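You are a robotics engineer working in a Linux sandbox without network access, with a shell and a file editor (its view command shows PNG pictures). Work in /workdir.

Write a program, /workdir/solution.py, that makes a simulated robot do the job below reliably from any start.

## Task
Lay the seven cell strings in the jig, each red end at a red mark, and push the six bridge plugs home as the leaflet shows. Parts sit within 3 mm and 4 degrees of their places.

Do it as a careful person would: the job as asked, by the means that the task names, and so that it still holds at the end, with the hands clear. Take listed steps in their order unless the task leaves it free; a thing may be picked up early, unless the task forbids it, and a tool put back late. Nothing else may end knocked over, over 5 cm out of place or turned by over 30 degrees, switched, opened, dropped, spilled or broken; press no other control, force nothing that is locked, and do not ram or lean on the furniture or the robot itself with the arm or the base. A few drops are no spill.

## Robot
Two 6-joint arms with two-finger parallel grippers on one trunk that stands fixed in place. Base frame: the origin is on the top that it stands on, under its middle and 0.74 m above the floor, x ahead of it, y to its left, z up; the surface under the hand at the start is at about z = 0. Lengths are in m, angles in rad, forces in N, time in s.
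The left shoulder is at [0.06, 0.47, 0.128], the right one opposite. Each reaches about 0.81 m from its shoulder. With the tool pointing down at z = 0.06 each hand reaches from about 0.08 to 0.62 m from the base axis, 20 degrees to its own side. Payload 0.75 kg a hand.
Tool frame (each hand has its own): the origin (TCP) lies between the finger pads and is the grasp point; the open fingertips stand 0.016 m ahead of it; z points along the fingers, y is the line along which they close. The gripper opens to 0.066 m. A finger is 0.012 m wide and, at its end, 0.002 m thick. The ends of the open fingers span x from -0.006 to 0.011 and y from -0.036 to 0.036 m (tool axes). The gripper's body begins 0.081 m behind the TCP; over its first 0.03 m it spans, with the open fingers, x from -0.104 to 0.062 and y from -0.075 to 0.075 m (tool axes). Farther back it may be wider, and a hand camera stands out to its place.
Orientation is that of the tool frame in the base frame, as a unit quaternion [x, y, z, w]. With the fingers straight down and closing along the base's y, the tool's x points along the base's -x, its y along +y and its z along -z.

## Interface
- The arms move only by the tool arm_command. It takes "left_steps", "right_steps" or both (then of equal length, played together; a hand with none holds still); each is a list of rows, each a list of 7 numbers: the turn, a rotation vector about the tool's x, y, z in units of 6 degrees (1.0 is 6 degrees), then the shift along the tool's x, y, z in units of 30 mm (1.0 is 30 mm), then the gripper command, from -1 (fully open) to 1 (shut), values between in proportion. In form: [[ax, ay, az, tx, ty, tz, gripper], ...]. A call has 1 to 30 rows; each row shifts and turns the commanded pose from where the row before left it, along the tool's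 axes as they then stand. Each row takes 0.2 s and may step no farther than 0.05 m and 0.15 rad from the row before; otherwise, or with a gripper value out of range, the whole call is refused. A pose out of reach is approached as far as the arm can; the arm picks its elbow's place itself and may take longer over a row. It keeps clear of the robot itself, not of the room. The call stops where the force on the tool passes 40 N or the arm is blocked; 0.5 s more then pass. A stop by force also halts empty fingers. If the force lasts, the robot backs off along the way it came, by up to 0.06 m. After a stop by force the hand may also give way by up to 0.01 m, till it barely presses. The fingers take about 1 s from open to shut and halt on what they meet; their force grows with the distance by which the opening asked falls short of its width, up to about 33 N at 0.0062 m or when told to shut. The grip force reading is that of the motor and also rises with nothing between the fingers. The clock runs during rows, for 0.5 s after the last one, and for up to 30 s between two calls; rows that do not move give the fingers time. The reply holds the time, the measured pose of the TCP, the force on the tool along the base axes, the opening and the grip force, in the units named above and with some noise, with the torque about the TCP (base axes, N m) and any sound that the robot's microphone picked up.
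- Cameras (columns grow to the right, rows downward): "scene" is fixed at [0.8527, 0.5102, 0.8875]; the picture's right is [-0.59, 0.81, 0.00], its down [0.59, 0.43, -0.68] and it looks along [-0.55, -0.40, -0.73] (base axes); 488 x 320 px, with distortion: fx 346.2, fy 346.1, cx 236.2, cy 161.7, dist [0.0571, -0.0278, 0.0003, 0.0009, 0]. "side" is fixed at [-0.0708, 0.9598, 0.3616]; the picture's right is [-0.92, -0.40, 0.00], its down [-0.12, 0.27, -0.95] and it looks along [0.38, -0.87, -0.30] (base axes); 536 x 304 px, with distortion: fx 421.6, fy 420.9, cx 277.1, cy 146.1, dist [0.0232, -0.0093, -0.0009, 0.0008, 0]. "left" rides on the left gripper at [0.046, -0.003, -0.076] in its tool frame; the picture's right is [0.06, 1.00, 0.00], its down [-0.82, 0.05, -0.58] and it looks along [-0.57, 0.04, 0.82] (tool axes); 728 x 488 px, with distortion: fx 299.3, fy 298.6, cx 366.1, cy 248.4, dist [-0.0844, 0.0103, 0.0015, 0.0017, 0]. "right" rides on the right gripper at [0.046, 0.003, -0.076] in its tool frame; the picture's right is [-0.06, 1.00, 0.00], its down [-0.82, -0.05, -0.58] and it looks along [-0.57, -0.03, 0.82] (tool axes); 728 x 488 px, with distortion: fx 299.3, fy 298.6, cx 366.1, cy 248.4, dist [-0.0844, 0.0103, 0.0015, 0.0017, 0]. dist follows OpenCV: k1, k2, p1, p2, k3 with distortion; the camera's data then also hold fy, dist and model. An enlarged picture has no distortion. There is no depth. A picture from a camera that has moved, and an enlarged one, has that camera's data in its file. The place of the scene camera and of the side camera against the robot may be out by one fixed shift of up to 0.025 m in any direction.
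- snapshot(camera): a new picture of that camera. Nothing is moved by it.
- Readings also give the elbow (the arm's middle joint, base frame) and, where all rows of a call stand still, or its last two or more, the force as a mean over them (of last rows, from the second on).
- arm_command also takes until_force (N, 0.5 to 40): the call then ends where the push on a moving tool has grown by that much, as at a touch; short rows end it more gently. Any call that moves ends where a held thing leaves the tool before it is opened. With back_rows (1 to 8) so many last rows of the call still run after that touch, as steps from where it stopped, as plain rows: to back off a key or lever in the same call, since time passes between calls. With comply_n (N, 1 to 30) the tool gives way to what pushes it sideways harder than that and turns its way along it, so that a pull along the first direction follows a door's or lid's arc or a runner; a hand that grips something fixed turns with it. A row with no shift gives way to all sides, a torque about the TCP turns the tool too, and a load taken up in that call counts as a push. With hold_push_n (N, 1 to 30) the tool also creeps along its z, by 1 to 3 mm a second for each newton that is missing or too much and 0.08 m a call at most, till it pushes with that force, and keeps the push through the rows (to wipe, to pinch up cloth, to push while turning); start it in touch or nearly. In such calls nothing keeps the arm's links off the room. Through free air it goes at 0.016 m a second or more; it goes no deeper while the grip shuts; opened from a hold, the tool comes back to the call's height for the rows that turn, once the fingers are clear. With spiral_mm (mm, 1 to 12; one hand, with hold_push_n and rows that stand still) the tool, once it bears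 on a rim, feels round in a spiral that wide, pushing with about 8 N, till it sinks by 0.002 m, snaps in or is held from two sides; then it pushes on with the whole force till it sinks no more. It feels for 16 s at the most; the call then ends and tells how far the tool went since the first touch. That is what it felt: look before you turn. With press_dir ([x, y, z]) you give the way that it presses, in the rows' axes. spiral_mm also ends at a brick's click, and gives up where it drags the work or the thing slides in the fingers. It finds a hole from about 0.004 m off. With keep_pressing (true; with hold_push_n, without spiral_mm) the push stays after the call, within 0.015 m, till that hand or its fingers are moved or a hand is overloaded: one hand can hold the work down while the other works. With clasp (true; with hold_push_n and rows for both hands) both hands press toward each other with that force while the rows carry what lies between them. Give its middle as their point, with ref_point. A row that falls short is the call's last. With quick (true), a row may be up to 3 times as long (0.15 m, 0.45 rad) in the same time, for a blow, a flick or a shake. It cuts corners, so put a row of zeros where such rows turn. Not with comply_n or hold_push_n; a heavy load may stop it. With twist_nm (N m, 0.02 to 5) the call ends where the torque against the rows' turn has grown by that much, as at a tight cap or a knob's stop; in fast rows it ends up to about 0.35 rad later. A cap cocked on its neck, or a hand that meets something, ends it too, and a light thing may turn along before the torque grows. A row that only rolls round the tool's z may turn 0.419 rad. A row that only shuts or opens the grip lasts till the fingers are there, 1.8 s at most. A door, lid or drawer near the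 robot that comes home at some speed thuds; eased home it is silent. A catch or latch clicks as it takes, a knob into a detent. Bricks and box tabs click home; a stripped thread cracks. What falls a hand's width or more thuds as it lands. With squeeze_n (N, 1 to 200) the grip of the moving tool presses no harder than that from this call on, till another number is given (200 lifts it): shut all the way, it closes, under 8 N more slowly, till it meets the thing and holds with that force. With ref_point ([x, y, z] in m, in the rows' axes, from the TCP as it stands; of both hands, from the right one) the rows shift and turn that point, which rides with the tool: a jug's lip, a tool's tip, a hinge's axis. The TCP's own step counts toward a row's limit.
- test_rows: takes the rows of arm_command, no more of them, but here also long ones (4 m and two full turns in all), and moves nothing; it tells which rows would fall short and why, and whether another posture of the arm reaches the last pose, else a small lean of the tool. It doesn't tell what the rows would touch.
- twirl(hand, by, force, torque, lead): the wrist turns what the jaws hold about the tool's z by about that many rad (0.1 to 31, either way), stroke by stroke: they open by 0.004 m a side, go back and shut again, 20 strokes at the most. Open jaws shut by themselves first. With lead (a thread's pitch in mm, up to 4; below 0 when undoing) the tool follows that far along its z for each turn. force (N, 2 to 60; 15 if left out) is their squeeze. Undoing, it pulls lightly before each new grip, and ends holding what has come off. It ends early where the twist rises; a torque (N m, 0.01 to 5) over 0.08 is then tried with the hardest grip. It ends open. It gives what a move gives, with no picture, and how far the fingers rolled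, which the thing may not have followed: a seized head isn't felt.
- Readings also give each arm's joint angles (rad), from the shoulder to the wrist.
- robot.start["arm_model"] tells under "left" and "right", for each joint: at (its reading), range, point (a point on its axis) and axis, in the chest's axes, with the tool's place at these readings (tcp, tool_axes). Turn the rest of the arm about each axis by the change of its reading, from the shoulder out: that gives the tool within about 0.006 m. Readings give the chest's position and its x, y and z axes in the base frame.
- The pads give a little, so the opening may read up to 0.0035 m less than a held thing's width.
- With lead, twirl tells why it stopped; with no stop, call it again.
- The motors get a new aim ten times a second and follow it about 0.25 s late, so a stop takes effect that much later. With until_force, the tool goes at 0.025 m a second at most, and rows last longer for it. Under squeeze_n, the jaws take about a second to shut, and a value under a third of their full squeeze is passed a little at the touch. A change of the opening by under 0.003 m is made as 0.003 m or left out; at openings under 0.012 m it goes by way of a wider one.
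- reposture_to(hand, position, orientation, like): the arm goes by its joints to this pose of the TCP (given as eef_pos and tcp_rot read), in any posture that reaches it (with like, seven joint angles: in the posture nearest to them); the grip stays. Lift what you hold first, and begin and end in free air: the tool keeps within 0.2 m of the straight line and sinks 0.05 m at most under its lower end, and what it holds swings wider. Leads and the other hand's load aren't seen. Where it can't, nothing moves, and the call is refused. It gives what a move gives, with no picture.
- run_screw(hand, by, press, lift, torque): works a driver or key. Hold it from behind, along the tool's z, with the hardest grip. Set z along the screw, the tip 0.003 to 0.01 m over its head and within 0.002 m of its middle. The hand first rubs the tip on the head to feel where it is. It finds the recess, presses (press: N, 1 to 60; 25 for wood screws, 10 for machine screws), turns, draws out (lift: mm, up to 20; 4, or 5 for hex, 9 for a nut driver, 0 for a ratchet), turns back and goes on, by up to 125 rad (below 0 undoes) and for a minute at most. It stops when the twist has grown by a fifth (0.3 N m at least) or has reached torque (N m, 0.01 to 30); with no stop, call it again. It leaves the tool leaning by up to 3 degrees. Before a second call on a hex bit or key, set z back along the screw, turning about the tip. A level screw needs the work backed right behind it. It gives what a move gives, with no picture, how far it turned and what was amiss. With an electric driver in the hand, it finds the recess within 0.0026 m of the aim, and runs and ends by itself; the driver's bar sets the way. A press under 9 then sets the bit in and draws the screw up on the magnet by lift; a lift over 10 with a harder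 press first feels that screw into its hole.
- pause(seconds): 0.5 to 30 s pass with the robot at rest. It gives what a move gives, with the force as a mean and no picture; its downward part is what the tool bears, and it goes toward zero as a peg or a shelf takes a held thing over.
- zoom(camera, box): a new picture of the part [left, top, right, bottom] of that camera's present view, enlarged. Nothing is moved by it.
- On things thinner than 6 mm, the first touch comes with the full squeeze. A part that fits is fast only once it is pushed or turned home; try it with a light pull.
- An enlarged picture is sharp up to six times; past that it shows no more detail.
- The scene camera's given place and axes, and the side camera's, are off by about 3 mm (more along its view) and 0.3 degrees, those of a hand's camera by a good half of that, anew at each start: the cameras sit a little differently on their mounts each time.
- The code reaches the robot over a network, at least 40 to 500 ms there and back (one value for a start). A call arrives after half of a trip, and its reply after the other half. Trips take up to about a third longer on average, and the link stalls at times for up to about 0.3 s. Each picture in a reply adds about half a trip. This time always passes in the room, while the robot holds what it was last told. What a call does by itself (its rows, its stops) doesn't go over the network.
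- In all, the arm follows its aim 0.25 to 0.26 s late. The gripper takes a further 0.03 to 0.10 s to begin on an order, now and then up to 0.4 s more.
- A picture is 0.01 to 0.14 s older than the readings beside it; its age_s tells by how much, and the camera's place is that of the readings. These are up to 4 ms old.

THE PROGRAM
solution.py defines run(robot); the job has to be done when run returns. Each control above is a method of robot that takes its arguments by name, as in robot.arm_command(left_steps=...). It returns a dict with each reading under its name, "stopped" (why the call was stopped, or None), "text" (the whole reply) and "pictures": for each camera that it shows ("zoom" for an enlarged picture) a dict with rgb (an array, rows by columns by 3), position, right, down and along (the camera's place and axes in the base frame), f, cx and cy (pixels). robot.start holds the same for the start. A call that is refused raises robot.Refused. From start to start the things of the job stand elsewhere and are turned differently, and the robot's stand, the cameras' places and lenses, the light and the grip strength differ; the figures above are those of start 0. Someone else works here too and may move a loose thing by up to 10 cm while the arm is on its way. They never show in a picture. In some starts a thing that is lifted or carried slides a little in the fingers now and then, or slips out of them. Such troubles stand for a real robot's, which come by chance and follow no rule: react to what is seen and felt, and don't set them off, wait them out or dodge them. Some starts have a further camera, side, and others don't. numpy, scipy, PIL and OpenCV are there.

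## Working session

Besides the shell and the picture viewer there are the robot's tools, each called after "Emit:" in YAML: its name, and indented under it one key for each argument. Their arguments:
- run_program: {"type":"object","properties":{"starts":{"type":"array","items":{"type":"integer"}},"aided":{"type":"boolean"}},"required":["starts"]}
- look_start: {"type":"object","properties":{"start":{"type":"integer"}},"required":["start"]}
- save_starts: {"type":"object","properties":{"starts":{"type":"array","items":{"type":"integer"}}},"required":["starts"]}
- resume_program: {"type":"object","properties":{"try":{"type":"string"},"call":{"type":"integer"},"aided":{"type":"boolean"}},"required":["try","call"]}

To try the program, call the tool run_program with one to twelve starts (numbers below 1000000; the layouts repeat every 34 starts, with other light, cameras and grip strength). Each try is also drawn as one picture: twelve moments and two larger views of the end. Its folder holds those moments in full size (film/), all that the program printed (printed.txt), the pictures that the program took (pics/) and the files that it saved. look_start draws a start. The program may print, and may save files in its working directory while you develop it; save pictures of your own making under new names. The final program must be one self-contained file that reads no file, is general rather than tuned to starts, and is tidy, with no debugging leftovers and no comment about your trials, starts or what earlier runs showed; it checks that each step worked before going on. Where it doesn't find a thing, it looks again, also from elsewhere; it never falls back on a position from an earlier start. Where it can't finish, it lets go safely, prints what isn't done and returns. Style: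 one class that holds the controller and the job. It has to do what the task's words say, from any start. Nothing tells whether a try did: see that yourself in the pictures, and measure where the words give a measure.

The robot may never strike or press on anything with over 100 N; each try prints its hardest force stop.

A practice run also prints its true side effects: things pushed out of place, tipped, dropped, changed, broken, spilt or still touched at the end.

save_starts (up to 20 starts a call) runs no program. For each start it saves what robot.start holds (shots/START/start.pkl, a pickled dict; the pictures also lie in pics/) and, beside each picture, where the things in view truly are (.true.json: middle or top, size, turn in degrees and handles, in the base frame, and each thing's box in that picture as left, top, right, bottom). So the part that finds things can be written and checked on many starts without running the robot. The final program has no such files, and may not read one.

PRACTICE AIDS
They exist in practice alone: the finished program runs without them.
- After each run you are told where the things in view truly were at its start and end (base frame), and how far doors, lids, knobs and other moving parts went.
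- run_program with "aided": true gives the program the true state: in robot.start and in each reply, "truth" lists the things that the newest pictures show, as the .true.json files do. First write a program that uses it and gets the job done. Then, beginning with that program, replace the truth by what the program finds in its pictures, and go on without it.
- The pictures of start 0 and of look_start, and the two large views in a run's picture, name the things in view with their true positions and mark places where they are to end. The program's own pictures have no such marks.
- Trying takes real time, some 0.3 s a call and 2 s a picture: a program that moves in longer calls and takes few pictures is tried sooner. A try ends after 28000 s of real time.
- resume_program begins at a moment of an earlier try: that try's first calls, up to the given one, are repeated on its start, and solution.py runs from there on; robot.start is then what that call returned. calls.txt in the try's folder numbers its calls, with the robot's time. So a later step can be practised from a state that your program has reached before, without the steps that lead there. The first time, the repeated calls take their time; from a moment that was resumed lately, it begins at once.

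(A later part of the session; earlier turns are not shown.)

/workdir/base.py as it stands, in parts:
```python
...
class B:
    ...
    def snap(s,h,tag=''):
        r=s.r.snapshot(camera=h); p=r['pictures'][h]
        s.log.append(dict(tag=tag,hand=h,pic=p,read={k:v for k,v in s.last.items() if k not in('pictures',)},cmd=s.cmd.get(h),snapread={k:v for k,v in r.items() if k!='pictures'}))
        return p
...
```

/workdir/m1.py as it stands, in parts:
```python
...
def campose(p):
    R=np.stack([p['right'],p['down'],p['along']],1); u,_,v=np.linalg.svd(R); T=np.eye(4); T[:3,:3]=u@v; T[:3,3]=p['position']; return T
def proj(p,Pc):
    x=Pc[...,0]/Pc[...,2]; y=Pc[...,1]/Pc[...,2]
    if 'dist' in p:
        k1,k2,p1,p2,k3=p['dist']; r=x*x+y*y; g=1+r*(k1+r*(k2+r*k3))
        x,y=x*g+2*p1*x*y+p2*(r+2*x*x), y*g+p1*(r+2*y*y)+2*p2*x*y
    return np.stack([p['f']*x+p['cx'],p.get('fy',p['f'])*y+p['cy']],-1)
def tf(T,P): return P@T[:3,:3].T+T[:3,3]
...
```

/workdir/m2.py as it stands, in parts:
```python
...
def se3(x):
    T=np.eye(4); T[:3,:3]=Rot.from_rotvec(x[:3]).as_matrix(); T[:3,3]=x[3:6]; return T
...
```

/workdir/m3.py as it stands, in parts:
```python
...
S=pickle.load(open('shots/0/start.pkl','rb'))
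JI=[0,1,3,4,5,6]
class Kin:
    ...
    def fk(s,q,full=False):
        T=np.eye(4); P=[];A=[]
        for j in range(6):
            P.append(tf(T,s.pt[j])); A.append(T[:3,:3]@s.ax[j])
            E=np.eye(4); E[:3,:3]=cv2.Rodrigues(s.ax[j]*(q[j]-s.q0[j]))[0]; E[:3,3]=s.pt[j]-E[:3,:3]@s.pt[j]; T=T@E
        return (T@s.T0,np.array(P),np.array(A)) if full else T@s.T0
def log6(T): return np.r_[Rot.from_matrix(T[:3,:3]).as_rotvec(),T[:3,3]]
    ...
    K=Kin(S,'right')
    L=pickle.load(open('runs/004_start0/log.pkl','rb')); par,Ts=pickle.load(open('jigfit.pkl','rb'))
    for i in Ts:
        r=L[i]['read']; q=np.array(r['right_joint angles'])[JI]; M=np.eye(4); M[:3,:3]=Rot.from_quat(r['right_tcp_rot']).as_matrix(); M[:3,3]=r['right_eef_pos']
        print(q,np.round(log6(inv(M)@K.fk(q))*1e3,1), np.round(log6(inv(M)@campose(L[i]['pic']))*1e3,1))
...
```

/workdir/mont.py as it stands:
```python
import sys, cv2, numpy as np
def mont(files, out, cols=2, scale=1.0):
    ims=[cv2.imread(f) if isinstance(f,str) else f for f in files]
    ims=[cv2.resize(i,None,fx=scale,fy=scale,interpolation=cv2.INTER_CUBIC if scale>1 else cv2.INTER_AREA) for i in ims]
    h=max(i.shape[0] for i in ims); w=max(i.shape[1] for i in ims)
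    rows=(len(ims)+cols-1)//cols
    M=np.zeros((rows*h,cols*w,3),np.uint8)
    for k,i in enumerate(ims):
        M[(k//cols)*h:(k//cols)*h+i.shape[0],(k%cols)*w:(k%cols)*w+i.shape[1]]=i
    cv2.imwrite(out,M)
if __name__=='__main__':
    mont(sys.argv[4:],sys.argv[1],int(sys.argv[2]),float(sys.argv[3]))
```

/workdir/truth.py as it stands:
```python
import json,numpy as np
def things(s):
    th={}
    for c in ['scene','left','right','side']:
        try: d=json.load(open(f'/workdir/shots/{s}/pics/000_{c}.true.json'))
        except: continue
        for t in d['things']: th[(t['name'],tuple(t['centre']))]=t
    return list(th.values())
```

View /workdir/v/a.png

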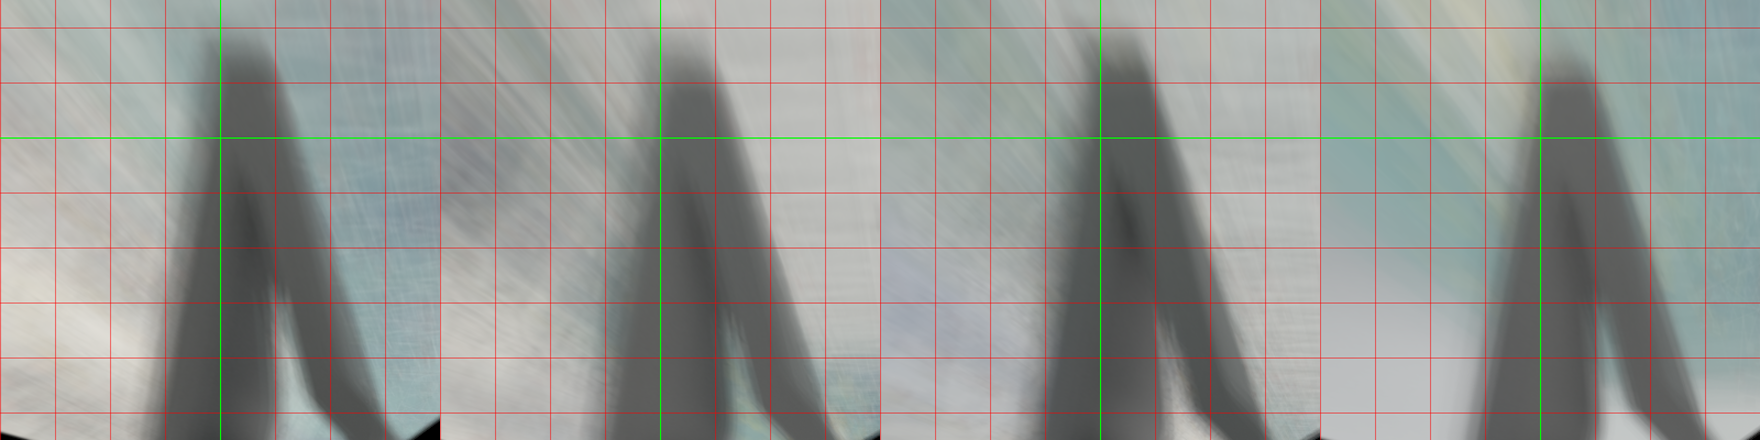

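```bash
cd /workdir; cat > ed.py <<'E'
import numpy as np, cv2, pickle
from scipy import ndimage as ndi
from scipy.optimize import least_squares
from scipy.spatial import ConvexHull
from scipy.spatial.transform import Rotation as Rot
from m1 import campose,proj,tf,rays,onplane,reds
from m2 import se3
inv=np.linalg.inv
X,Y,Z=np.eye(3); O=np.zeros(3)
def unit(v): return v/np.maximum(np.linalg.norm(v,axis=-1,keepdims=True),1e-12)
def edge(a,b,n,out,front,back,w,r=0,inset=.15):
    a,b=np.array(a,float),np.array(b,float)
    t=np.linspace(inset,1-inset,n) if n>1 else [.5]
    return [np.r_[a+k*(b-a),unit(b-a),out,front,back,w,r] for k in t]
def rect(c,a,b,w,n=(3,3),N=Z):
    c=np.array(c,float);o=[]
    for u,v,k in((a,b,n[0]),(-a,b,n[0]),(b,a,n[1]),(-b,a,n[1])): o+=edge(c+u-v,c+u+v,k,unit(u),N,-N,w,inset=.2) if k else []
    return o
def ring(c,r,w,n=10):
    o=[]
    for t in np.arange(n)*2*np.pi/n:
        u=np.array([np.cos(t),np.sin(t),0]); o.append(np.r_[np.array(c)+r*u,np.cross(Z,u),u,Z,-Z,w,0])
    return o
def box(c,h,r,w,n=5,skip=None):
    o=[];E=np.eye(3);h=np.array(h)-r
    for i in range(3):
        j,k=(i+1)%3,(i+2)%3
        for s in(1,-1):
            for t in(1,-1):
                N1,N2=s*E[j],t*E[k]; m=np.array(c)+N1*h[j]+N2*h[k]
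                if skip is not None and (N1+N2)@skip>0: continue
                for f,b in((N1,N2),(N2,N1)): o+=edge(m-E[i]*h[i],m+E[i]*h[i],n,N1+N2,f,b,w,r,.12)
    return o
def hull(P): return ConvexHull(np.array(P)).equations
def cuboid(c,h): return hull(np.array(c)+np.array(h)*np.array([[i,j,k] for i in(1,-1) for j in(1,-1) for k in(1,-1)]))
def contour(T,M):
    P=tf(T,M[:,:3]); R=T[:3,:3]; D=M[:,3:6]@R.T; n=unit(np.cross(D,P)); n*=np.where((n*(M[:,6:9]@R.T)).sum(1)<-1e-9,-1,1)[:,None]
    return P+n*M[:,18:19],D,n
def hidden(P,solids):
    out=np.zeros(len(P),bool); Q=P-unit(P)*.0008
    for T,eq in solids:
        n=eq[:,:3]@T[:3,:3].T; d=eq[:,3]-n@T[:3,3]; a=Q@n.T
        with np.errstate(divide='ignore',invalid='ignore'): t=-d/a
        out|=np.where(a<0,t,0).max(1).clip(0)<np.where(a>0,t,1).min(1).clip(None,1)
    return out
def measure(p,T,M,rad,solids=(),sig=1.6):
    im=p['rgb'].astype(np.float32); H,W=im.shape[:2]
    P,D,N=contour(T,M); v=-unit(P); R=T[:3,:3]
    uv=proj(p,P); vis=((M[:,9:12]@R.T*v).sum(1)>=0)&((M[:,12:15]@R.T*v).sum(1)<=0)&(P[:,2]>.01)&(np.hypot(P[:,0],P[:,1])<1.7*P[:,2])&(uv>5).all(1)&(uv<(W-5,H-5)).all(1)&~hidden(P,solids)
    t=unit(proj(p,P+1e-4*D)-uv); n=np.c_[t[:,1],-t[:,0]]; n*=np.sign((n*(proj(p,P+1e-4*N)-uv)).sum(1))[:,None]
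    s=np.arange(-rad-1.5,rad+1.6,.5)
    pts=(uv[:,None,None]+s[None,:,None,None]*n[:,None,None]+np.array([-1.5,0,1.5])[None,None,:,None]*t[:,None,None]).reshape(len(M),-1,2).clip(-1e4,1e4).astype(np.float32)
    c=cv2.remap(im,pts,None,cv2.INTER_LINEAR).reshape(len(M),len(s),3,3).mean(2)
    gc=ndi.gaussian_filter1d(c,sig,axis=1,order=1)*2; w=M[:,15:18]
    g=np.where(w.any(1)[:,None],(gc*w[:,None]).sum(2),np.linalg.norm(gc,axis=2)/1.7)
    k=np.argmax(g[:,3:-3],1)+3; i=np.arange(len(M)); a,b,c=g[i,k-1],g[i,k],g[i,k+1]
    d=s[k]+.5*np.clip(.5*(a-c)/np.minimum(a-2*b+c,-1e-6),-1,1)
    return vis&(b>2.5)&(b>=a)&(b>=c),uv+d[:,None]*n,n,vis
def resid(p,T,M,ob):
    ok,uv,n=ob[:3]; return ((proj(p,contour(T,M[ok])[0])-uv[ok])*n[ok]).sum(1)
def draw(im,p,T,M,ob):
    uv=proj(p,contour(T,M)[0])
    for u,o,v in zip(uv,ob[0],ob[3]):
        if v: cv2.circle(im,tuple(np.round(u*16).astype(int)),20,(0,255,0) if o else (255,0,255),-1,cv2.LINE_AA,4)
def fingers(w,m=.0015):
    return [hull([[x+m*np.sign(x),s*(w/2+y),z] for z,xs,ys in((.016+m,(-.003,.0095),(-m,.002+m)),(-.04,(-.016,.029),(-m,.02+m)),(-.075,(-.03,.036),(-m,.03+m))) for x in xs for y in ys]) for s in(1,-1)]
E
cat > m4.py <<'E'
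from ed import *
from truth import things
from mont import mont
from m3 import Kin,JI,S,log6
np.set_printoptions(precision=2, suppress=True, linewidth=170)
mm=1e-3
par=dict(P=45,D=104,s=9.5,ma=9,mb=6,rr=4.5,jz=22, cx=75,ch=21,cw=9,cr=1.2,pl=6,pw=1.3,c0=62,cg=1,cy=18,bz=3,bl=85,bw=20, pr=2,pb=15,pt=6,ph=24,pin=9.5,pinr=2,pinl=15)
DARK=np.array([0,.5,.5]); YEL=np.array([-.5,-.5,1]); LUM=np.ones(3)/3
def models(d):
    d={k:v*mm for k,v in d.items()}; g=type('g',(),d); o=[]
    for e in(-1,1):
        for i in range(7): o+=rect([e*g.D,(i-3)*g.P,0],g.ma*X,g.mb*Y,DARK,(3,4))
        for j in range(3):
            for k in(-1,1): o+=ring([e*g.D,(2*j-3+(1.5 if e>0 else .5))*g.P+k*g.s,0],g.rr,Z)
    s=[]
    L=(2*g.c0-3*2*g.cg)/4
    for i in range(4): s+=rect([(i-1.5)*(L+2*g.cg),0,g.bz],L/2*X,g.cy*Y,X,(4,4))
    s+=rect([0,0,g.bz],g.bl*X,g.bw*Y,-X,(4,0))
    for e in(1,-1):
        c=np.array([e*g.cx,0,g.ch]); s+=box([e*g.cx,0,(g.ch+g.bz)/2],[g.cw,g.cw,(g.ch-g.bz)/2],g.cr,O,3,-Z)
        for u,v in(((X,Y),(Y,X)) if e>0 else ((Y,X),)):
            for k in(1,-1):
                s+=edge(c+k*g.pl*u-g.pw*v,c+k*g.pl*u+g.pw*v,1,k*u,Z,-Z,-DARK)
                for j in(1,-1): s+=edge(c+k*g.pl*.4*u+j*g.pw*v,c+k*g.pl*u+j*g.pw*v,2,j*v,Z,-Z,-DARK,inset=.25)
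    p=box([0,0,g.ph/2],[g.pt,g.pb,g.ph/2],g.pr,YEL,5)
    for k in(1,-1):
        a,b=[0,k*g.pin,-.002],[0,k*g.pin,-.012]
        p+=edge(a,b,5,O,O,O,O,g.pinr)+edge(b,a,5,O,O,O,O,g.pinr)
    return dict(jig=np.array(o),string=np.array(s),plug=np.array(p))
own=dict(jig=[],string=[cuboid([e*.075,0,.012],[.0083,.0083,.0083]) for e in(1,-1)],plug=[cuboid([0,0,.012],[.0052,.0142,.0112])])
def place(kind,x,d):
    T=se3(np.r_[0,0,x[2],x[0],x[1],0])
    if kind=='jig': T[2,3]=d['jz']*mm
    if kind=='plug': T=T@np.array([[0,0,-1,.0045],[0,1,0,0],[1,0,0,d['pt']*mm],[0,0,0,1]])
    return T
objs=[('jig',np.array([.3207,-.0037,-.019]))]
for t in things(0):
    if 'string' in t['name']: objs.append(('string',np.r_[t['centre'][:2],np.radians(t['yaw']+90)]))
    if t['name']=='bridge plug' and t['tilt']>45: objs.append(('plug',np.r_[t['centre'][:2],np.radians(t['yaw']+90)]))
x0=np.array([o[1] for o in objs]); K=Kin(S,'right')
L4=pickle.load(open('runs/004_start0/log.pkl','rb')); L5=pickle.load(open('runs/005_start0/log.pkl','rb'))
views=[L4[i] for i in(0,1,2,3,4,7,8,9,10)]+[L5[i] for i in(0,1,3,5,6,8,10,12,14)]
zooms=[(L5[i],9+k) for i,k in((2,1),(4,2),(7,4),(9,5),(15,8))]
dq=np.radians([0,.87,-1.1,-3.84,.55,2.24]); Tc=[]
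M0=np.eye(4); M0[:3,:3]=Rot.from_quat(S['right_tcp_rot']).as_matrix(); M0[:3,3]=S['right_eef_pos']; mount=inv(M0)@campose(S['pictures']['right'])
for v in views:
    q=np.array(v['read']['right_joint angles'])[JI]; Tc.append(K.fk(q+dq)@inv(K.fk(q))@campose(v['pic']))
pics=[(v['pic'],i) for i,v in enumerate(views)]+[(v['pic'],i) for v,i in zooms]
fing=[(inv(mount),f) for f in fingers(.066,.003)]
xs=x0.copy(); names=list(par); Tz={k:np.eye(4) for k in range(len(views),len(pics))}
def observe(p,C,Ms,rad):
    out=[]
    sol=fing+[(inv(C)@place(k,x,par),h) for (k,_),x in zip(objs,xs) for h in own[k]]
    for j,((k,_),x) in enumerate(zip(objs,xs)):
        ob=measure(p,inv(C)@place(k,x,par),Ms[k],rad*(p['f']/299)**.7,sol,1.6 if 'dist' in p else 2.5)
        if ob[0].sum()>12: out.append((j,ob))
    return out
Ms=models(par)
C=[Tc[i].copy() for p,i in pics]
for k,(p,i) in enumerate(pics):
    if k>=len(views): C[k]=C[i].copy()
    for rad in(7,6,5,4,3,2):
        obs=observe(p,C[k],Ms,rad)
        r=least_squares(lambda x:np.concatenate([resid(p,inv(C[k]@se3(x))@place(objs[j][0],xs[j],par),Ms[objs[j][0]],ob) for j,ob in obs]+[x*[50,50,50,300,300,300]]),np.zeros(6),loss='cauchy',f_scale=rad/3,x_scale=.001,max_nfev=20); C[k]=C[k]@se3(r.x)
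for it in range(5):
    Ms=models(par); OB=[observe(p,C[k],Ms,2.5 if it<3 else 1.5) for k,(p,i) in enumerate(pics)]
    n1=len(names); n2=n1+xs.size
    def f(x):
        d={k:par[k]+v for k,v in zip(names,x)}; Ms=models(d); xx=xs+x[n1:n2].reshape(-1,3)*[mm,mm,.01]; out=[]
        for k,(p,i) in enumerate(pics):
            Ci=inv(C[k]@se3(x[n2+6*k:n2+6*k+6]*mm))
            out+=[resid(p,Ci@place(objs[j][0],xx[j],d),Ms[objs[j][0]],ob) for j,ob in OB[k]]
        return np.concatenate(out),np.r_[((xx-x0)[1:]/[.0001,.0001,.003]).ravel(),x[:n1]*.1,x[n2:]*.01]
    N=n2+6*len(pics); x=np.zeros(N); r0,p0=f(x); J=np.array([(np.concatenate(f(np.eye(N)[i]*.01))-np.r_[r0,p0])/.01 for i in range(N)]).T; r0=np.r_[r0,p0]
    for _ in range(8):
        r=r0+J@x; w=1/(1+(r/.5)**2); w[-len(p0):]=1; x=-np.linalg.solve(J.T@(J*w[:,None]),J.T@(w*r0))
    par={k:par[k]+v for k,v in zip(names,x)}; xs=xs+x[n1:n2].reshape(-1,3)*[mm,mm,.01]; C=[c@se3(x[n2+6*k:n2+6*k+6]*mm) for k,c in enumerate(C)]
    print(len(r),np.median(abs(r)),{k:round(float(v),2) for k,v in par.items()},flush=True)
print((xs-x0)*[1e3,1e3,57],xs[0]*1e3)
pickle.dump((par,xs,[(views[i]['read'],views[i]['pic'],C[i]) for i in range(len(views))],[(pics[k][0],C[k]) for k in range(len(pics))]),open('ba.pkl','wb'))
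ims=[]
for k in(12,14,20,21,22,18):
    im=pics[k][0]['rgb'].copy()
    for j,ob in OB[k]: draw(im,pics[k][0],inv(C[k])@place(objs[j][0],xs[j],par),Ms[objs[j][0]],ob)
    ims.append(im[...,::-1].copy())
mont(ims,'v/a.png',2,1)
E
time python3 m4.py
```

```text
5294 0.3539216534978153 {'P': 45.31, 'D': 104.4, 's': 9.59, 'ma': 8.9, 'mb': 5.83, 'rr': 4.47, 'jz': 21.78, 'cx': 75.06, 'ch': 20.11, 'cw': 7.71, 'cr': -1.49, 'pl': 6.2, 'pw': 1.35, 'c0': 63.65, 'cg': 1.32, 'cy': 17.82, 'bz': 2.29, 'bl': 84.8, 'bw': 20.0, 'pr': 1.98, 'pb': 14.78, 'pt': 5.8, 'ph': 23.92, 'pin': 9.45, 'pinr': 1.66, 'pinl': 15.0}
5544 0.35465600709977557 {'P': 45.36, 'D': 104.53, 's': 9.6, 'ma': 8.9, 'mb': 5.83, 'rr': 4.47, 'jz': 21.98, 'cx': 74.91, 'ch': 20.26, 'cw': 6.9, 'cr': -2.96, 'pl': 5.99, 'pw': 1.33, 'c0': 63.98, 'cg': 1.22, 'cy': 17.81, 'bz': 2.5, 'bl': 84.51, 'bw': 20.0, 'pr': 2.57, 'pb': 14.87, 'pt': 5.95, 'ph': 24.07, 'pin': 9.49, 'pinr': 1.54, 'pinl': 15.0}
5793 0.35621077680744645 {'P': 45.29, 'D': 104.25, 's': 9.59, 'ma': 8.89, 'mb': 5.83, 'rr': 4.46, 'jz': 22.26, 'cx': 75.1, 'ch': 20.49, 'cw': 6.42, 'cr': -3.17, 'pl': 5.38, 'pw': 1.34, 'c0': 64.42, 'cg': 1.07, 'cy': 17.8, 'bz': 2.55, 'bl': 84.31, 'bw': 20.0, 'pr': 2.55, 'pb': 14.88, 'pt': 5.93, 'ph': 24.01, 'pin': 9.5, 'pinr': 1.49, 'pinl': 15.0}
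5521 0.2943065071426211 {'P': 45.29, 'D': 104.13, 's': 9.6, 'ma': 8.89, 'mb': 5.83, 'rr': 4.47, 'jz': 21.95, 'cx': 75.21, 'ch': 20.36, 'cw': 6.24, 'cr': -3.47, 'pl': 5.27, 'pw': 1.37, 'c0': 64.5, 'cg': 1.01, 'cy': 17.75, 'bz': 2.47, 'bl': 85.0, 'bw': 20.0, 'pr': 3.0, 'pb': 15.02, 'pt': 6.03, 'ph': 24.05, 'pin': 9.53, 'pinr': 1.59, 'pinl': 15.0}
5572 0.2904547628969427 {'P': 45.25, 'D': 104.09, 's': 9.59, 'ma': 8.88, 'mb': 5.83, 'rr': 4.46, 'jz': 21.91, 'cx': 75.43, 'ch': 20.49, 'cw': 6.14, 'cr': -3.49, 'pl': 5.25, 'pw': 1.37, 'c0': 64.68, 'cg': 1.04, 'cy': 17.7, 'bz': 2.45, 'bl': 85.42, 'bw': 20.0, 'pr': 3.13, 'pb': 15.04, 'pt': 6.1, 'ph': 24.04, 'pin': 9.51, 'pinr': 1.65, 'pinl': 15.0}
[[-6.16  5.15  0.79]
 [-0.01  0.01 -0.01]
 [-0.03  0.01  0.  ]
 [-0.03  0.02 -0.07]
 [-0.06 -0.   -0.09]
 [ 0.09  0.2  -0.31]
 [-0.02 -0.09 -0.01]
 [ 0.01  0.01 -0.08]
 [ 0.   -0.02 -0.03]
 [-0.02 -0.1  -0.05]
 [-0.01 -0.04  0.04]
 [ 0.08  0.04  0.04]
 [-0.02 -0.02 -0.01]] [314.54   1.45  -5.17]
real	0m51.070s
user	0m51.724s
sys	0m0.200s
```

View /workdir/v/a.png

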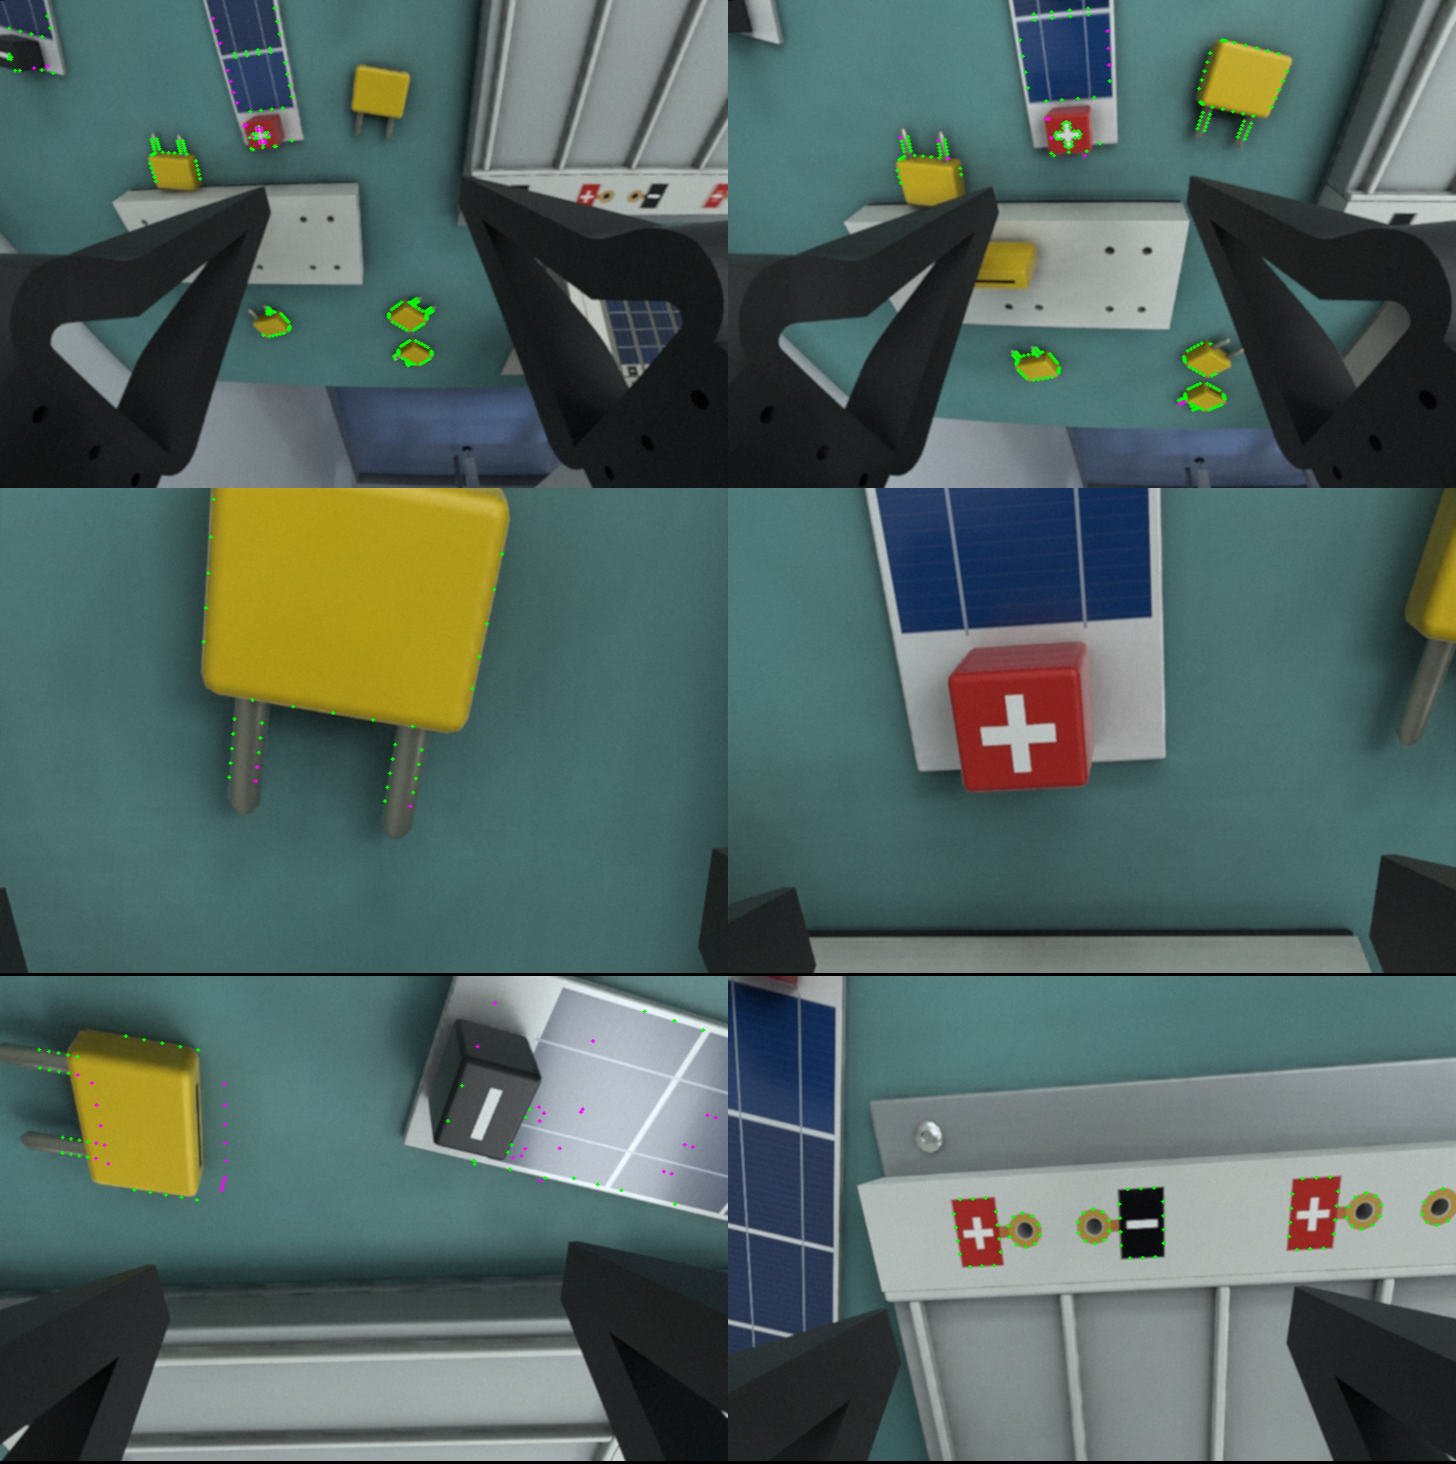

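```bash
cd /workdir; cat >> ed.py <<'E'
def acquire(p,items,rad,step):
    "common image shift that suits (T, M, solids) best"
    im=cv2.GaussianBlur(p['rgb'].astype(np.float32),(0,0),step); G=np.stack([cv2.Sobel(im,-1,1,0),cv2.Sobel(im,-1,0,1)],2)/8*step
    H,W=im.shape[:2]; s=np.arange(-rad,rad+.1,step); dx,dy=np.meshgrid(s,s); tot=0
    for T,M,sol in items:
        ok,_,n,vis=measure(p,T,M,1,sol); uv=proj(p,contour(T,M)[0])[vis]; n=n[vis]; w=M[vis,15:18]
        if not vis.any(): continue
        g=G[np.round(uv[:,1,None,None]+dy).astype(int).clip(0,H-1),np.round(uv[:,0,None,None]+dx).astype(int).clip(0,W-1)]
        g=np.einsum('nijkc,nk->nijc',g,n); v=np.where(w.any(1)[:,None,None],np.einsum('nijc,nc->nij',g,w),np.linalg.norm(g,axis=3)/3)
        tot=tot+np.tanh(v/10).sum(0)
    k=np.unravel_index(np.argmax(tot),dx.shape); return dx[k],dy[k]
E
python3 - <<'E'
s=open('/workdir/m4.py').read()
s=s.replace("cx=75,ch=21,cw=9,cr=1.2,pl=6,pw=1.3,c0=62,cg=1,cy=18,","cx=75,ch=21,cw=9,cr=1.2,pl=5.4,pw=1.3,c0=63,cg=1,cy=18.5,").replace("[.3207,-.0037,-.019]","[.3145,.0014,-.005]")
s=s.replace("    for rad in(7,6,5,4,3,2):","""    for _ in range(2):
        sol=fing+[(inv(C[k])@place(kk,x,par),h) for (kk,_),x in zip(objs,xs) for h in own[kk]]
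        z=(p['f']/299)**.7
        dx,dy=acquire(p,[(inv(C[k])@place(kk,x,par),Ms[kk],sol) for (kk,_),x in zip(objs,xs)],24*z,2*z)
        C[k]=C[k]@se3(np.array([0,0,0,-dx,-dy,0])/p['f']*(C[k][2,3]-.01)/.85)
    for rad in(7,6,5,4,3,2):""")
s=s.replace("x[:n1]*.1,","x[:n1]*1,")
open('/workdir/m4.py','w').write(s)
E
time python3 m4.py | tail -16
```

```text
7127 0.2640115066466362 {'P': 44.99, 'D': 103.98, 's': 9.53, 'ma': 8.84, 'mb': 5.79, 'rr': 4.44, 'jz': 23.19, 'cx': 74.88, 'ch': 20.84, 'cw': 7.62, 'cr': -0.11, 'pl': 5.27, 'pw': 1.42, 'c0': 64.29, 'cg': 1.4, 'cy': 17.79, 'bz': 2.83, 'bl': 85.4, 'bw': 20.0, 'pr': 3.05, 'pb': 14.94, 'pt': 6.18, 'ph': 24.01, 'pin': 9.46, 'pinr': 1.6, 'pinl': 15.0}
6980 0.25366927726019006 {'P': 45.0, 'D': 103.99, 's': 9.54, 'ma': 8.84, 'mb': 5.79, 'rr': 4.44, 'jz': 23.17, 'cx': 74.88, 'ch': 20.85, 'cw': 7.66, 'cr': -0.38, 'pl': 5.33, 'pw': 1.42, 'c0': 64.29, 'cg': 1.4, 'cy': 17.78, 'bz': 2.84, 'bl': 85.37, 'bw': 20.0, 'pr': 3.11, 'pb': 14.96, 'pt': 6.2, 'ph': 24.05, 'pin': 9.48, 'pinr': 1.61, 'pinl': 15.0}
7041 0.25292444479495135 {'P': 45.01, 'D': 104.01, 's': 9.54, 'ma': 8.84, 'mb': 5.79, 'rr': 4.44, 'jz': 23.15, 'cx': 74.87, 'ch': 20.86, 'cw': 7.57, 'cr': -0.6, 'pl': 5.33, 'pw': 1.43, 'c0': 64.29, 'cg': 1.41, 'cy': 17.78, 'bz': 2.85, 'bl': 85.36, 'bw': 20.0, 'pr': 3.12, 'pb': 14.95, 'pt': 6.2, 'ph': 24.04, 'pin': 9.49, 'pinr': 1.6, 'pinl': 15.0}
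[[-4.42  0.48  0.3 ]
 [-0.   -0.    0.01]
 [-0.01  0.01  0.  ]
 [-0.04  0.02 -0.12]
 [ 0.09 -0.01  0.01]
 [ 0.09 -0.06 -0.21]
 [ 0.04  0.02 -0.11]
 [-0.07  0.01 -0.08]
 [-0.19 -0.09  0.02]
 [-0.    0.03 -0.03]
 [ 0.02  0.06 -0.01]
 [ 0.08  0.04  0.1 ]
 [-0.   -0.05 -0.01]] [310.08   1.88   0.2 ]
real	1m1.668s
user	1m2.337s
sys	0m0.495s
```

View /workdir/v/a.png

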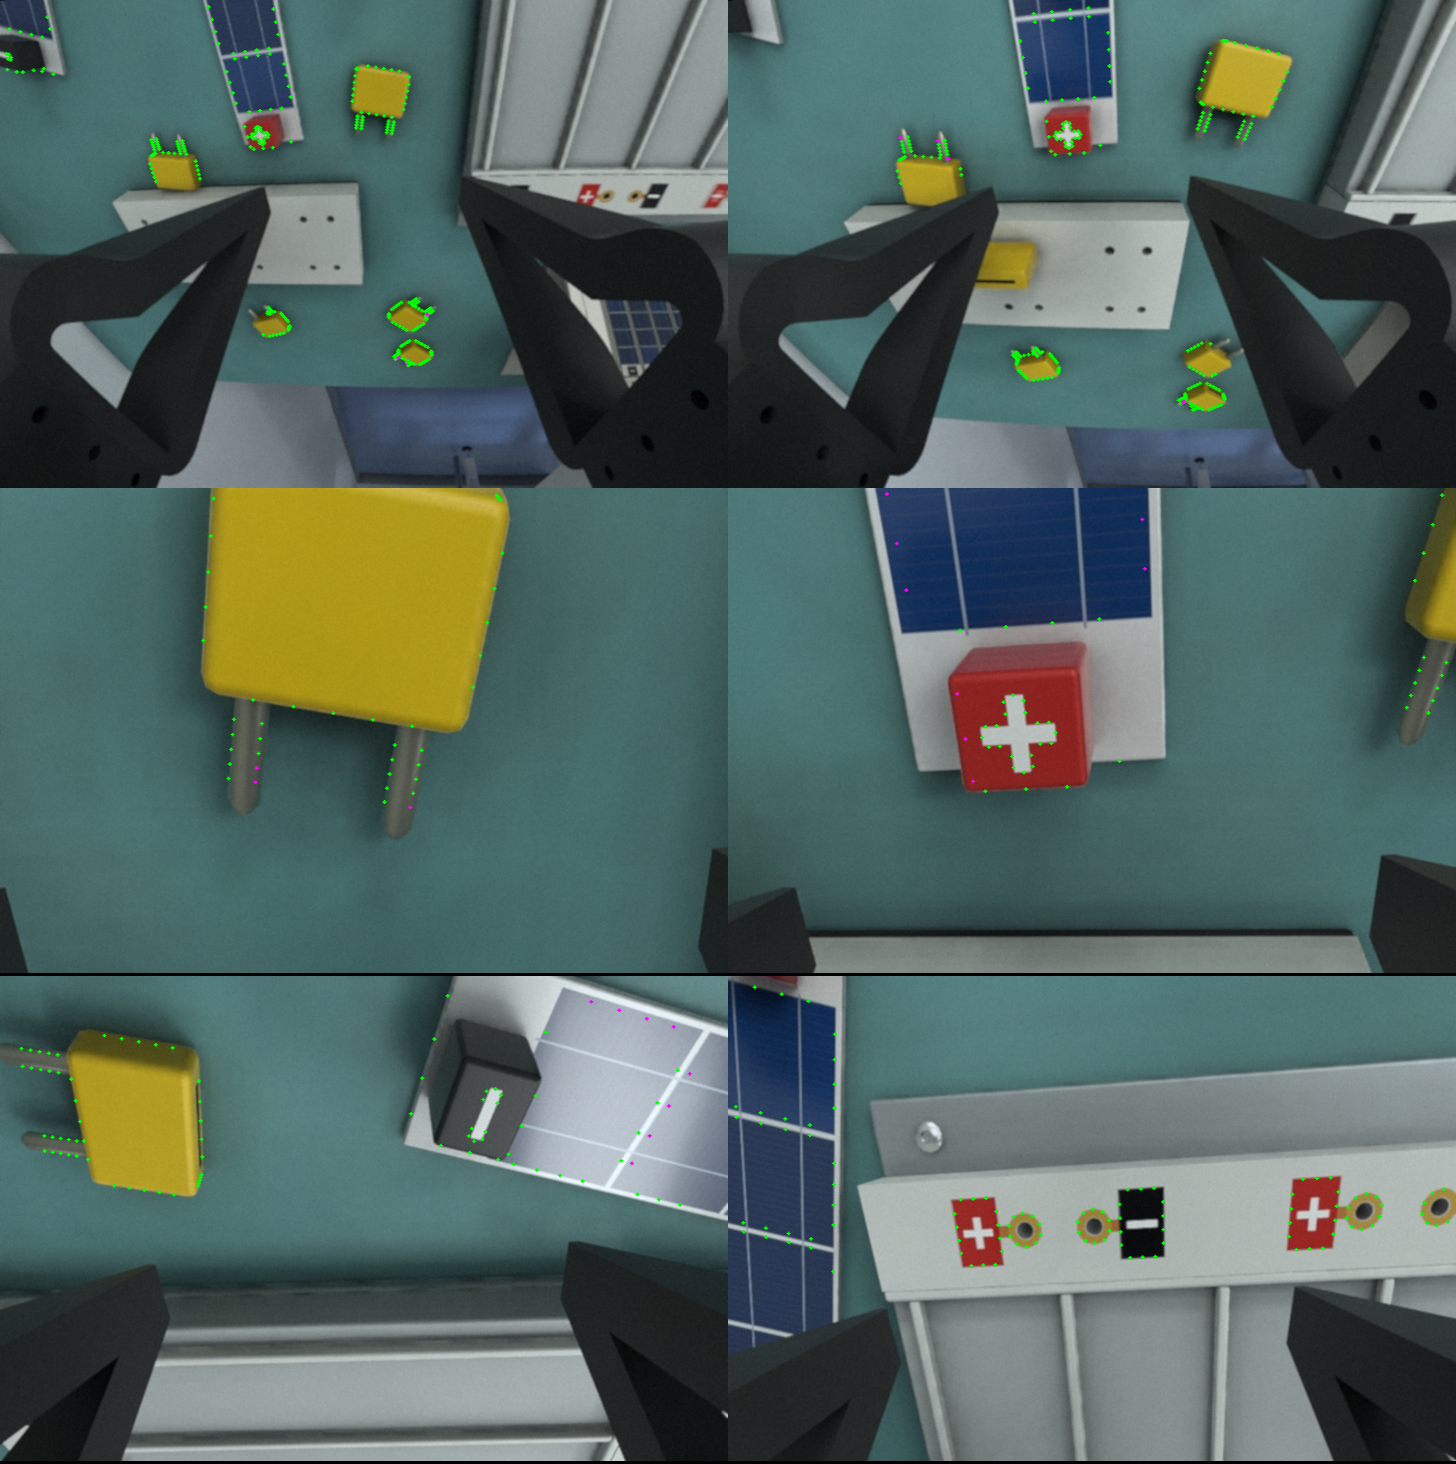

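```bash
cd /workdir; cat > m5.py <<'E'
from ed import *
from m3 import Kin,JI,S,log6
from mont import mont
np.set_printoptions(precision=2, suppress=True, linewidth=170)
par,xs,V,PC=pickle.load(open('ba.pkl','rb')); K=Kin(S,'right')
def grav(q):
    T,P,A=K.fk(q,True); g=np.array([0,0,-9.81])
    ms=[((P[1]+P[2])/2,.9,2),((P[2]+P[4])/2,.9,3),(P[4]*.5+P[5]*.5,.3,5),(tf(T,np.array([-.03,0,-.1])),.6,6)]
    return np.array([sum(A[j]@np.cross(c-P[j],m*g) for c,m,k in ms if j<k) for j in range(6)])
rows=[]
for r,p,C in V:
    q=np.array(r['right_joint angles'])[JI]; R=campose(p)
    x=least_squares(lambda x:log6(inv(C)@K.fk(q+x)@inv(K.fk(q))@R),np.zeros(6)).x
    print(q,'dq deg',np.degrees(x),'g',grav(q))
for mode in range(3):
    def f(x):
        out=[]
        for r,p,C in V:
            q=np.array(r['right_joint angles'])[JI]
            Tc=K.fk(q+x[:6]+(mode>0)*x[12:18]*grav(q)+(mode>1)*x[18:24]*np.tanh(grav(q)/.1))@inv(K.fk(q))@campose(p)@se3(x[6:12])
            e=log6(inv(C)@Tc); out+=[np.degrees(e[:3])*3,e[3:]*1e3]
        return np.r_[np.concatenate(out),x[:6]/.05,x[6:9]/.003,x[9:12]/.0015,x[12:]/.02]
    r=least_squares(f,np.zeros(24),loss='soft_l1'); print(r.cost,np.degrees(r.x[:6]),r.x[6:12]*1e3,np.degrees(r.x[12:])); 
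    if mode==1: print(np.round(r.fun[:6*len(V)].reshape(-1,6)/[3,3,3,1,1,1],2))
def rectify(k,T,z,xr,yr,s=8):
    p,C=PC[k]; y,x=np.meshgrid(np.arange(yr[1],yr[0],-1/s)*1e-3,np.arange(xr[1],xr[0],-1/s)*1e-3)
    uv=proj(p,tf(inv(C)@T,np.stack([x,y,x*0+z*1e-3],-1))).astype(np.float32); im=cv2.remap(p['rgb'],uv,None,cv2.INTER_CUBIC)[...,::-1].copy()
    for v in range(xr[0],xr[1],5): cv2.line(im,(0,(xr[1]-v)*s),(8,(xr[1]-v)*s),(0,0,255)); cv2.putText(im,str(v),(10,(xr[1]-v)*s+4),0,.35,(0,255,255))
    for v in range(yr[0],yr[1],5): cv2.line(im,((yr[1]-v)*s,0),((yr[1]-v)*s,8),(0,0,255)); cv2.putText(im,str(v),((yr[1]-v)*s-8,20),0,.35,(0,255,255))
    return im
Ts=se3(np.r_[0,0,xs[6][2],xs[6][:2],0]); Tj=se3(np.r_[0,0,xs[0][2],xs[0][:2],0])
mont([rectify(21,Ts,21,(45,95),(-30,30)),rectify(21,Ts,3,(45,95),(-30,30)),rectify(18,Tj,23,(-130,-80),(-170,-110)),rectify(18,Tj,2,(-150,-100),(-170,-110))],'v/a.png',4,1)
E
python3 m5.py
```

```text
[ 1.09  0.41  1.09 -0.    1.65  1.08] dq deg [ 1.42  1.19 -1.63 -3.93  0.71  2.5 ] g [ 0.    7.91  4.04  0.16  0.08 -0.  ]
[ 1.21  0.33  1.24 -0.01  1.59  1.2 ] dq deg [ 1.37  1.15 -1.44 -3.9   0.6   2.44] g [ 0.    7.41  4.02  0.17  0.05 -0.  ]
[ 1.27  0.87  0.28 -0.01  2.    1.26] dq deg [ 1.3   3.4  -4.99 -3.97  2.92  2.28] g [ 0.    9.59  3.68  0.16  0.04 -0.  ]
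[ 1.25  0.55  1.24 -0.01  1.38  1.25] dq deg [ 1.28  1.11 -1.55 -3.86  0.72  2.38] g [ 0.    8.48  3.92  0.17  0.04 -0.  ]
[ 1.16  0.23  1.72 -0.01  1.2   1.17] dq deg [ 1.4   0.91 -1.04 -3.91  0.39  2.55] g [ 0.    6.54  3.75  0.16  0.06 -0.  ]
[ 1.09  0.61  0.76 -0.01  1.77 -0.48] dq deg [ 1.46  0.37 -0.31 -3.79 -0.1   2.64] g [ 0.    8.91  4.05 -0.08  0.15 -0.  ]
[ 1.09  0.62  0.74 -0.01  1.78 -2.05] dq deg [ 1.06  0.92 -1.32 -3.44  0.75  2.25] g [ 0.    8.72  3.81 -0.15 -0.08  0.  ]
[ 0.96  0.81  0.67 -0.    1.67 -2.17] dq deg [ 1.08  0.71 -1.06 -3.49  0.59  2.23] g [ 0.    9.57  3.85 -0.14 -0.11  0.  ]
[ 0.83  0.48  1.27 -0.    1.41 -2.3 ] dq deg [ 1.49  0.64 -1.02 -4.14  0.83  2.66] g [ 0.    8.    3.78 -0.13 -0.13  0.  ]
[ 1.2   0.31  1.24 -0.    1.59  1.2 ] dq deg [ 1.36  1.18 -1.53 -3.91  0.62  2.44] g [ 0.    7.33  4.03  0.17  0.06 -0.  ]
[1.11 0.25 1.63 0.15 1.35 1.08] dq deg [ 1.37  0.95 -1.09 -3.92  0.32  2.53] g [ 0.    6.71  3.8   0.05  0.01 -0.  ]
[ 1.2   0.16  1.93 -0.    1.07  1.2 ] dq deg [ 1.37  0.88 -0.85 -3.95  0.14  2.57] g [ 0.    5.87  3.52  0.14  0.06 -0.  ]
[0.68 0.17 1.72 0.   1.26 0.68] dq deg [ 1.8   0.71 -0.85 -4.08  0.36  3.06] g [ 0.    6.34  3.91  0.11  0.13 -0.  ]
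[0.68 0.27 1.8  0.   1.05 0.68] dq deg [ 1.58  0.53 -0.67 -3.84  0.22  2.83] g [0.   6.65 3.63 0.1  0.15 0.  ]
[0.54 0.18 1.9  0.   1.07 0.54] dq deg [ 1.81  0.52 -0.58 -4.05  0.15  3.14] g [0.   6.1  3.63 0.08 0.15 0.  ]
[0.39 0.18 1.81 0.01 1.16 0.39] dq deg [ 1.82  0.27 -0.23 -4.02 -0.09  3.24] g [0.   6.26 3.78 0.06 0.16 0.  ]
[ 0.38  0.18  1.81  0.01  1.15 -1.19] dq deg [ 1.55  0.01  0.05 -3.75 -0.09  2.7 ] g [ 0.    6.19  3.69 -0.16  0.06  0.  ]
[ 0.64 -0.02  2.16  0.38  0.83 -1.17] dq deg [ 1.46  0.43 -0.13 -3.31 -0.28  2.26] g [ 0.    4.76  3.6  -0.29  0.16  0.  ]
26.656745729659132 [ 1.3   0.69 -0.5  -3.78  0.01  2.47] [-2.43 -0.88 -0.74  1.65  0.54 -1.33] [0. 0. 0. 0. 0. 0. 0. 0. 0. 0. 0. 0.]
25.291863685634244 [ 1.31  0.39  1.06 -3.78  0.13  2.48] [-1.54 -1.02 -0.83  1.61  0.06 -0.75] [-0.    0.04 -0.44 -0.39  0.12  0.01  0.    0.    0.    0.    0.    0.  ]
[[-0.07  0.05  0.09 -0.09 -0.37 -0.15]
 [-0.09  0.07  0.13 -0.07 -0.09 -0.74]
 [-0.24  0.73  0.54  0.33  1.92 -3.6 ]
 [-0.09 -0.    0.03 -0.02 -1.26 -0.29]
 [-0.04 -0.01  0.02  0.1  -0.16 -0.53]
 [ 0.09  0.04  0.01  0.23 -0.24  0.36]
 [ 0.22 -0.07 -0.06  0.8   0.53  1.42]
 [ 0.13  0.02  0.02  0.3  -0.13  2.08]
 [-0.28 -0.42 -0.28  1.57 -2.1   1.32]
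 [-0.08  0.06  0.11 -0.24 -0.32 -0.72]
 [ 0.01 -0.04  0.03  0.07 -0.37 -0.79]
 [ 0.04 -0.12 -0.07 -0.08 -0.17 -1.09]
 [ 0.05  0.14  0.05 -0.69  1.09  0.65]
 [ 0.06 -0.1  -0.19 -0.06 -0.08  0.9 ]
 [ 0.19  0.03 -0.06 -0.79  0.73  0.76]
 [ 0.23  0.07 -0.15 -0.61  1.78  1.16]
 [-0.    0.11  0.11 -1.32 -0.82  0.13]
 [ 0.19 -0.07  0.02  0.08  0.69 -1.58]]
25.174613803190677 [ 1.31  0.32  0.94 -3.79  0.12  2.48] [-2.22 -0.89 -0.75  1.64  0.11 -0.66] [ 0.    0.04 -0.45 -0.52 -0.16  0.01  0.    0.05  0.14  0.07  0.11  0.09]
```

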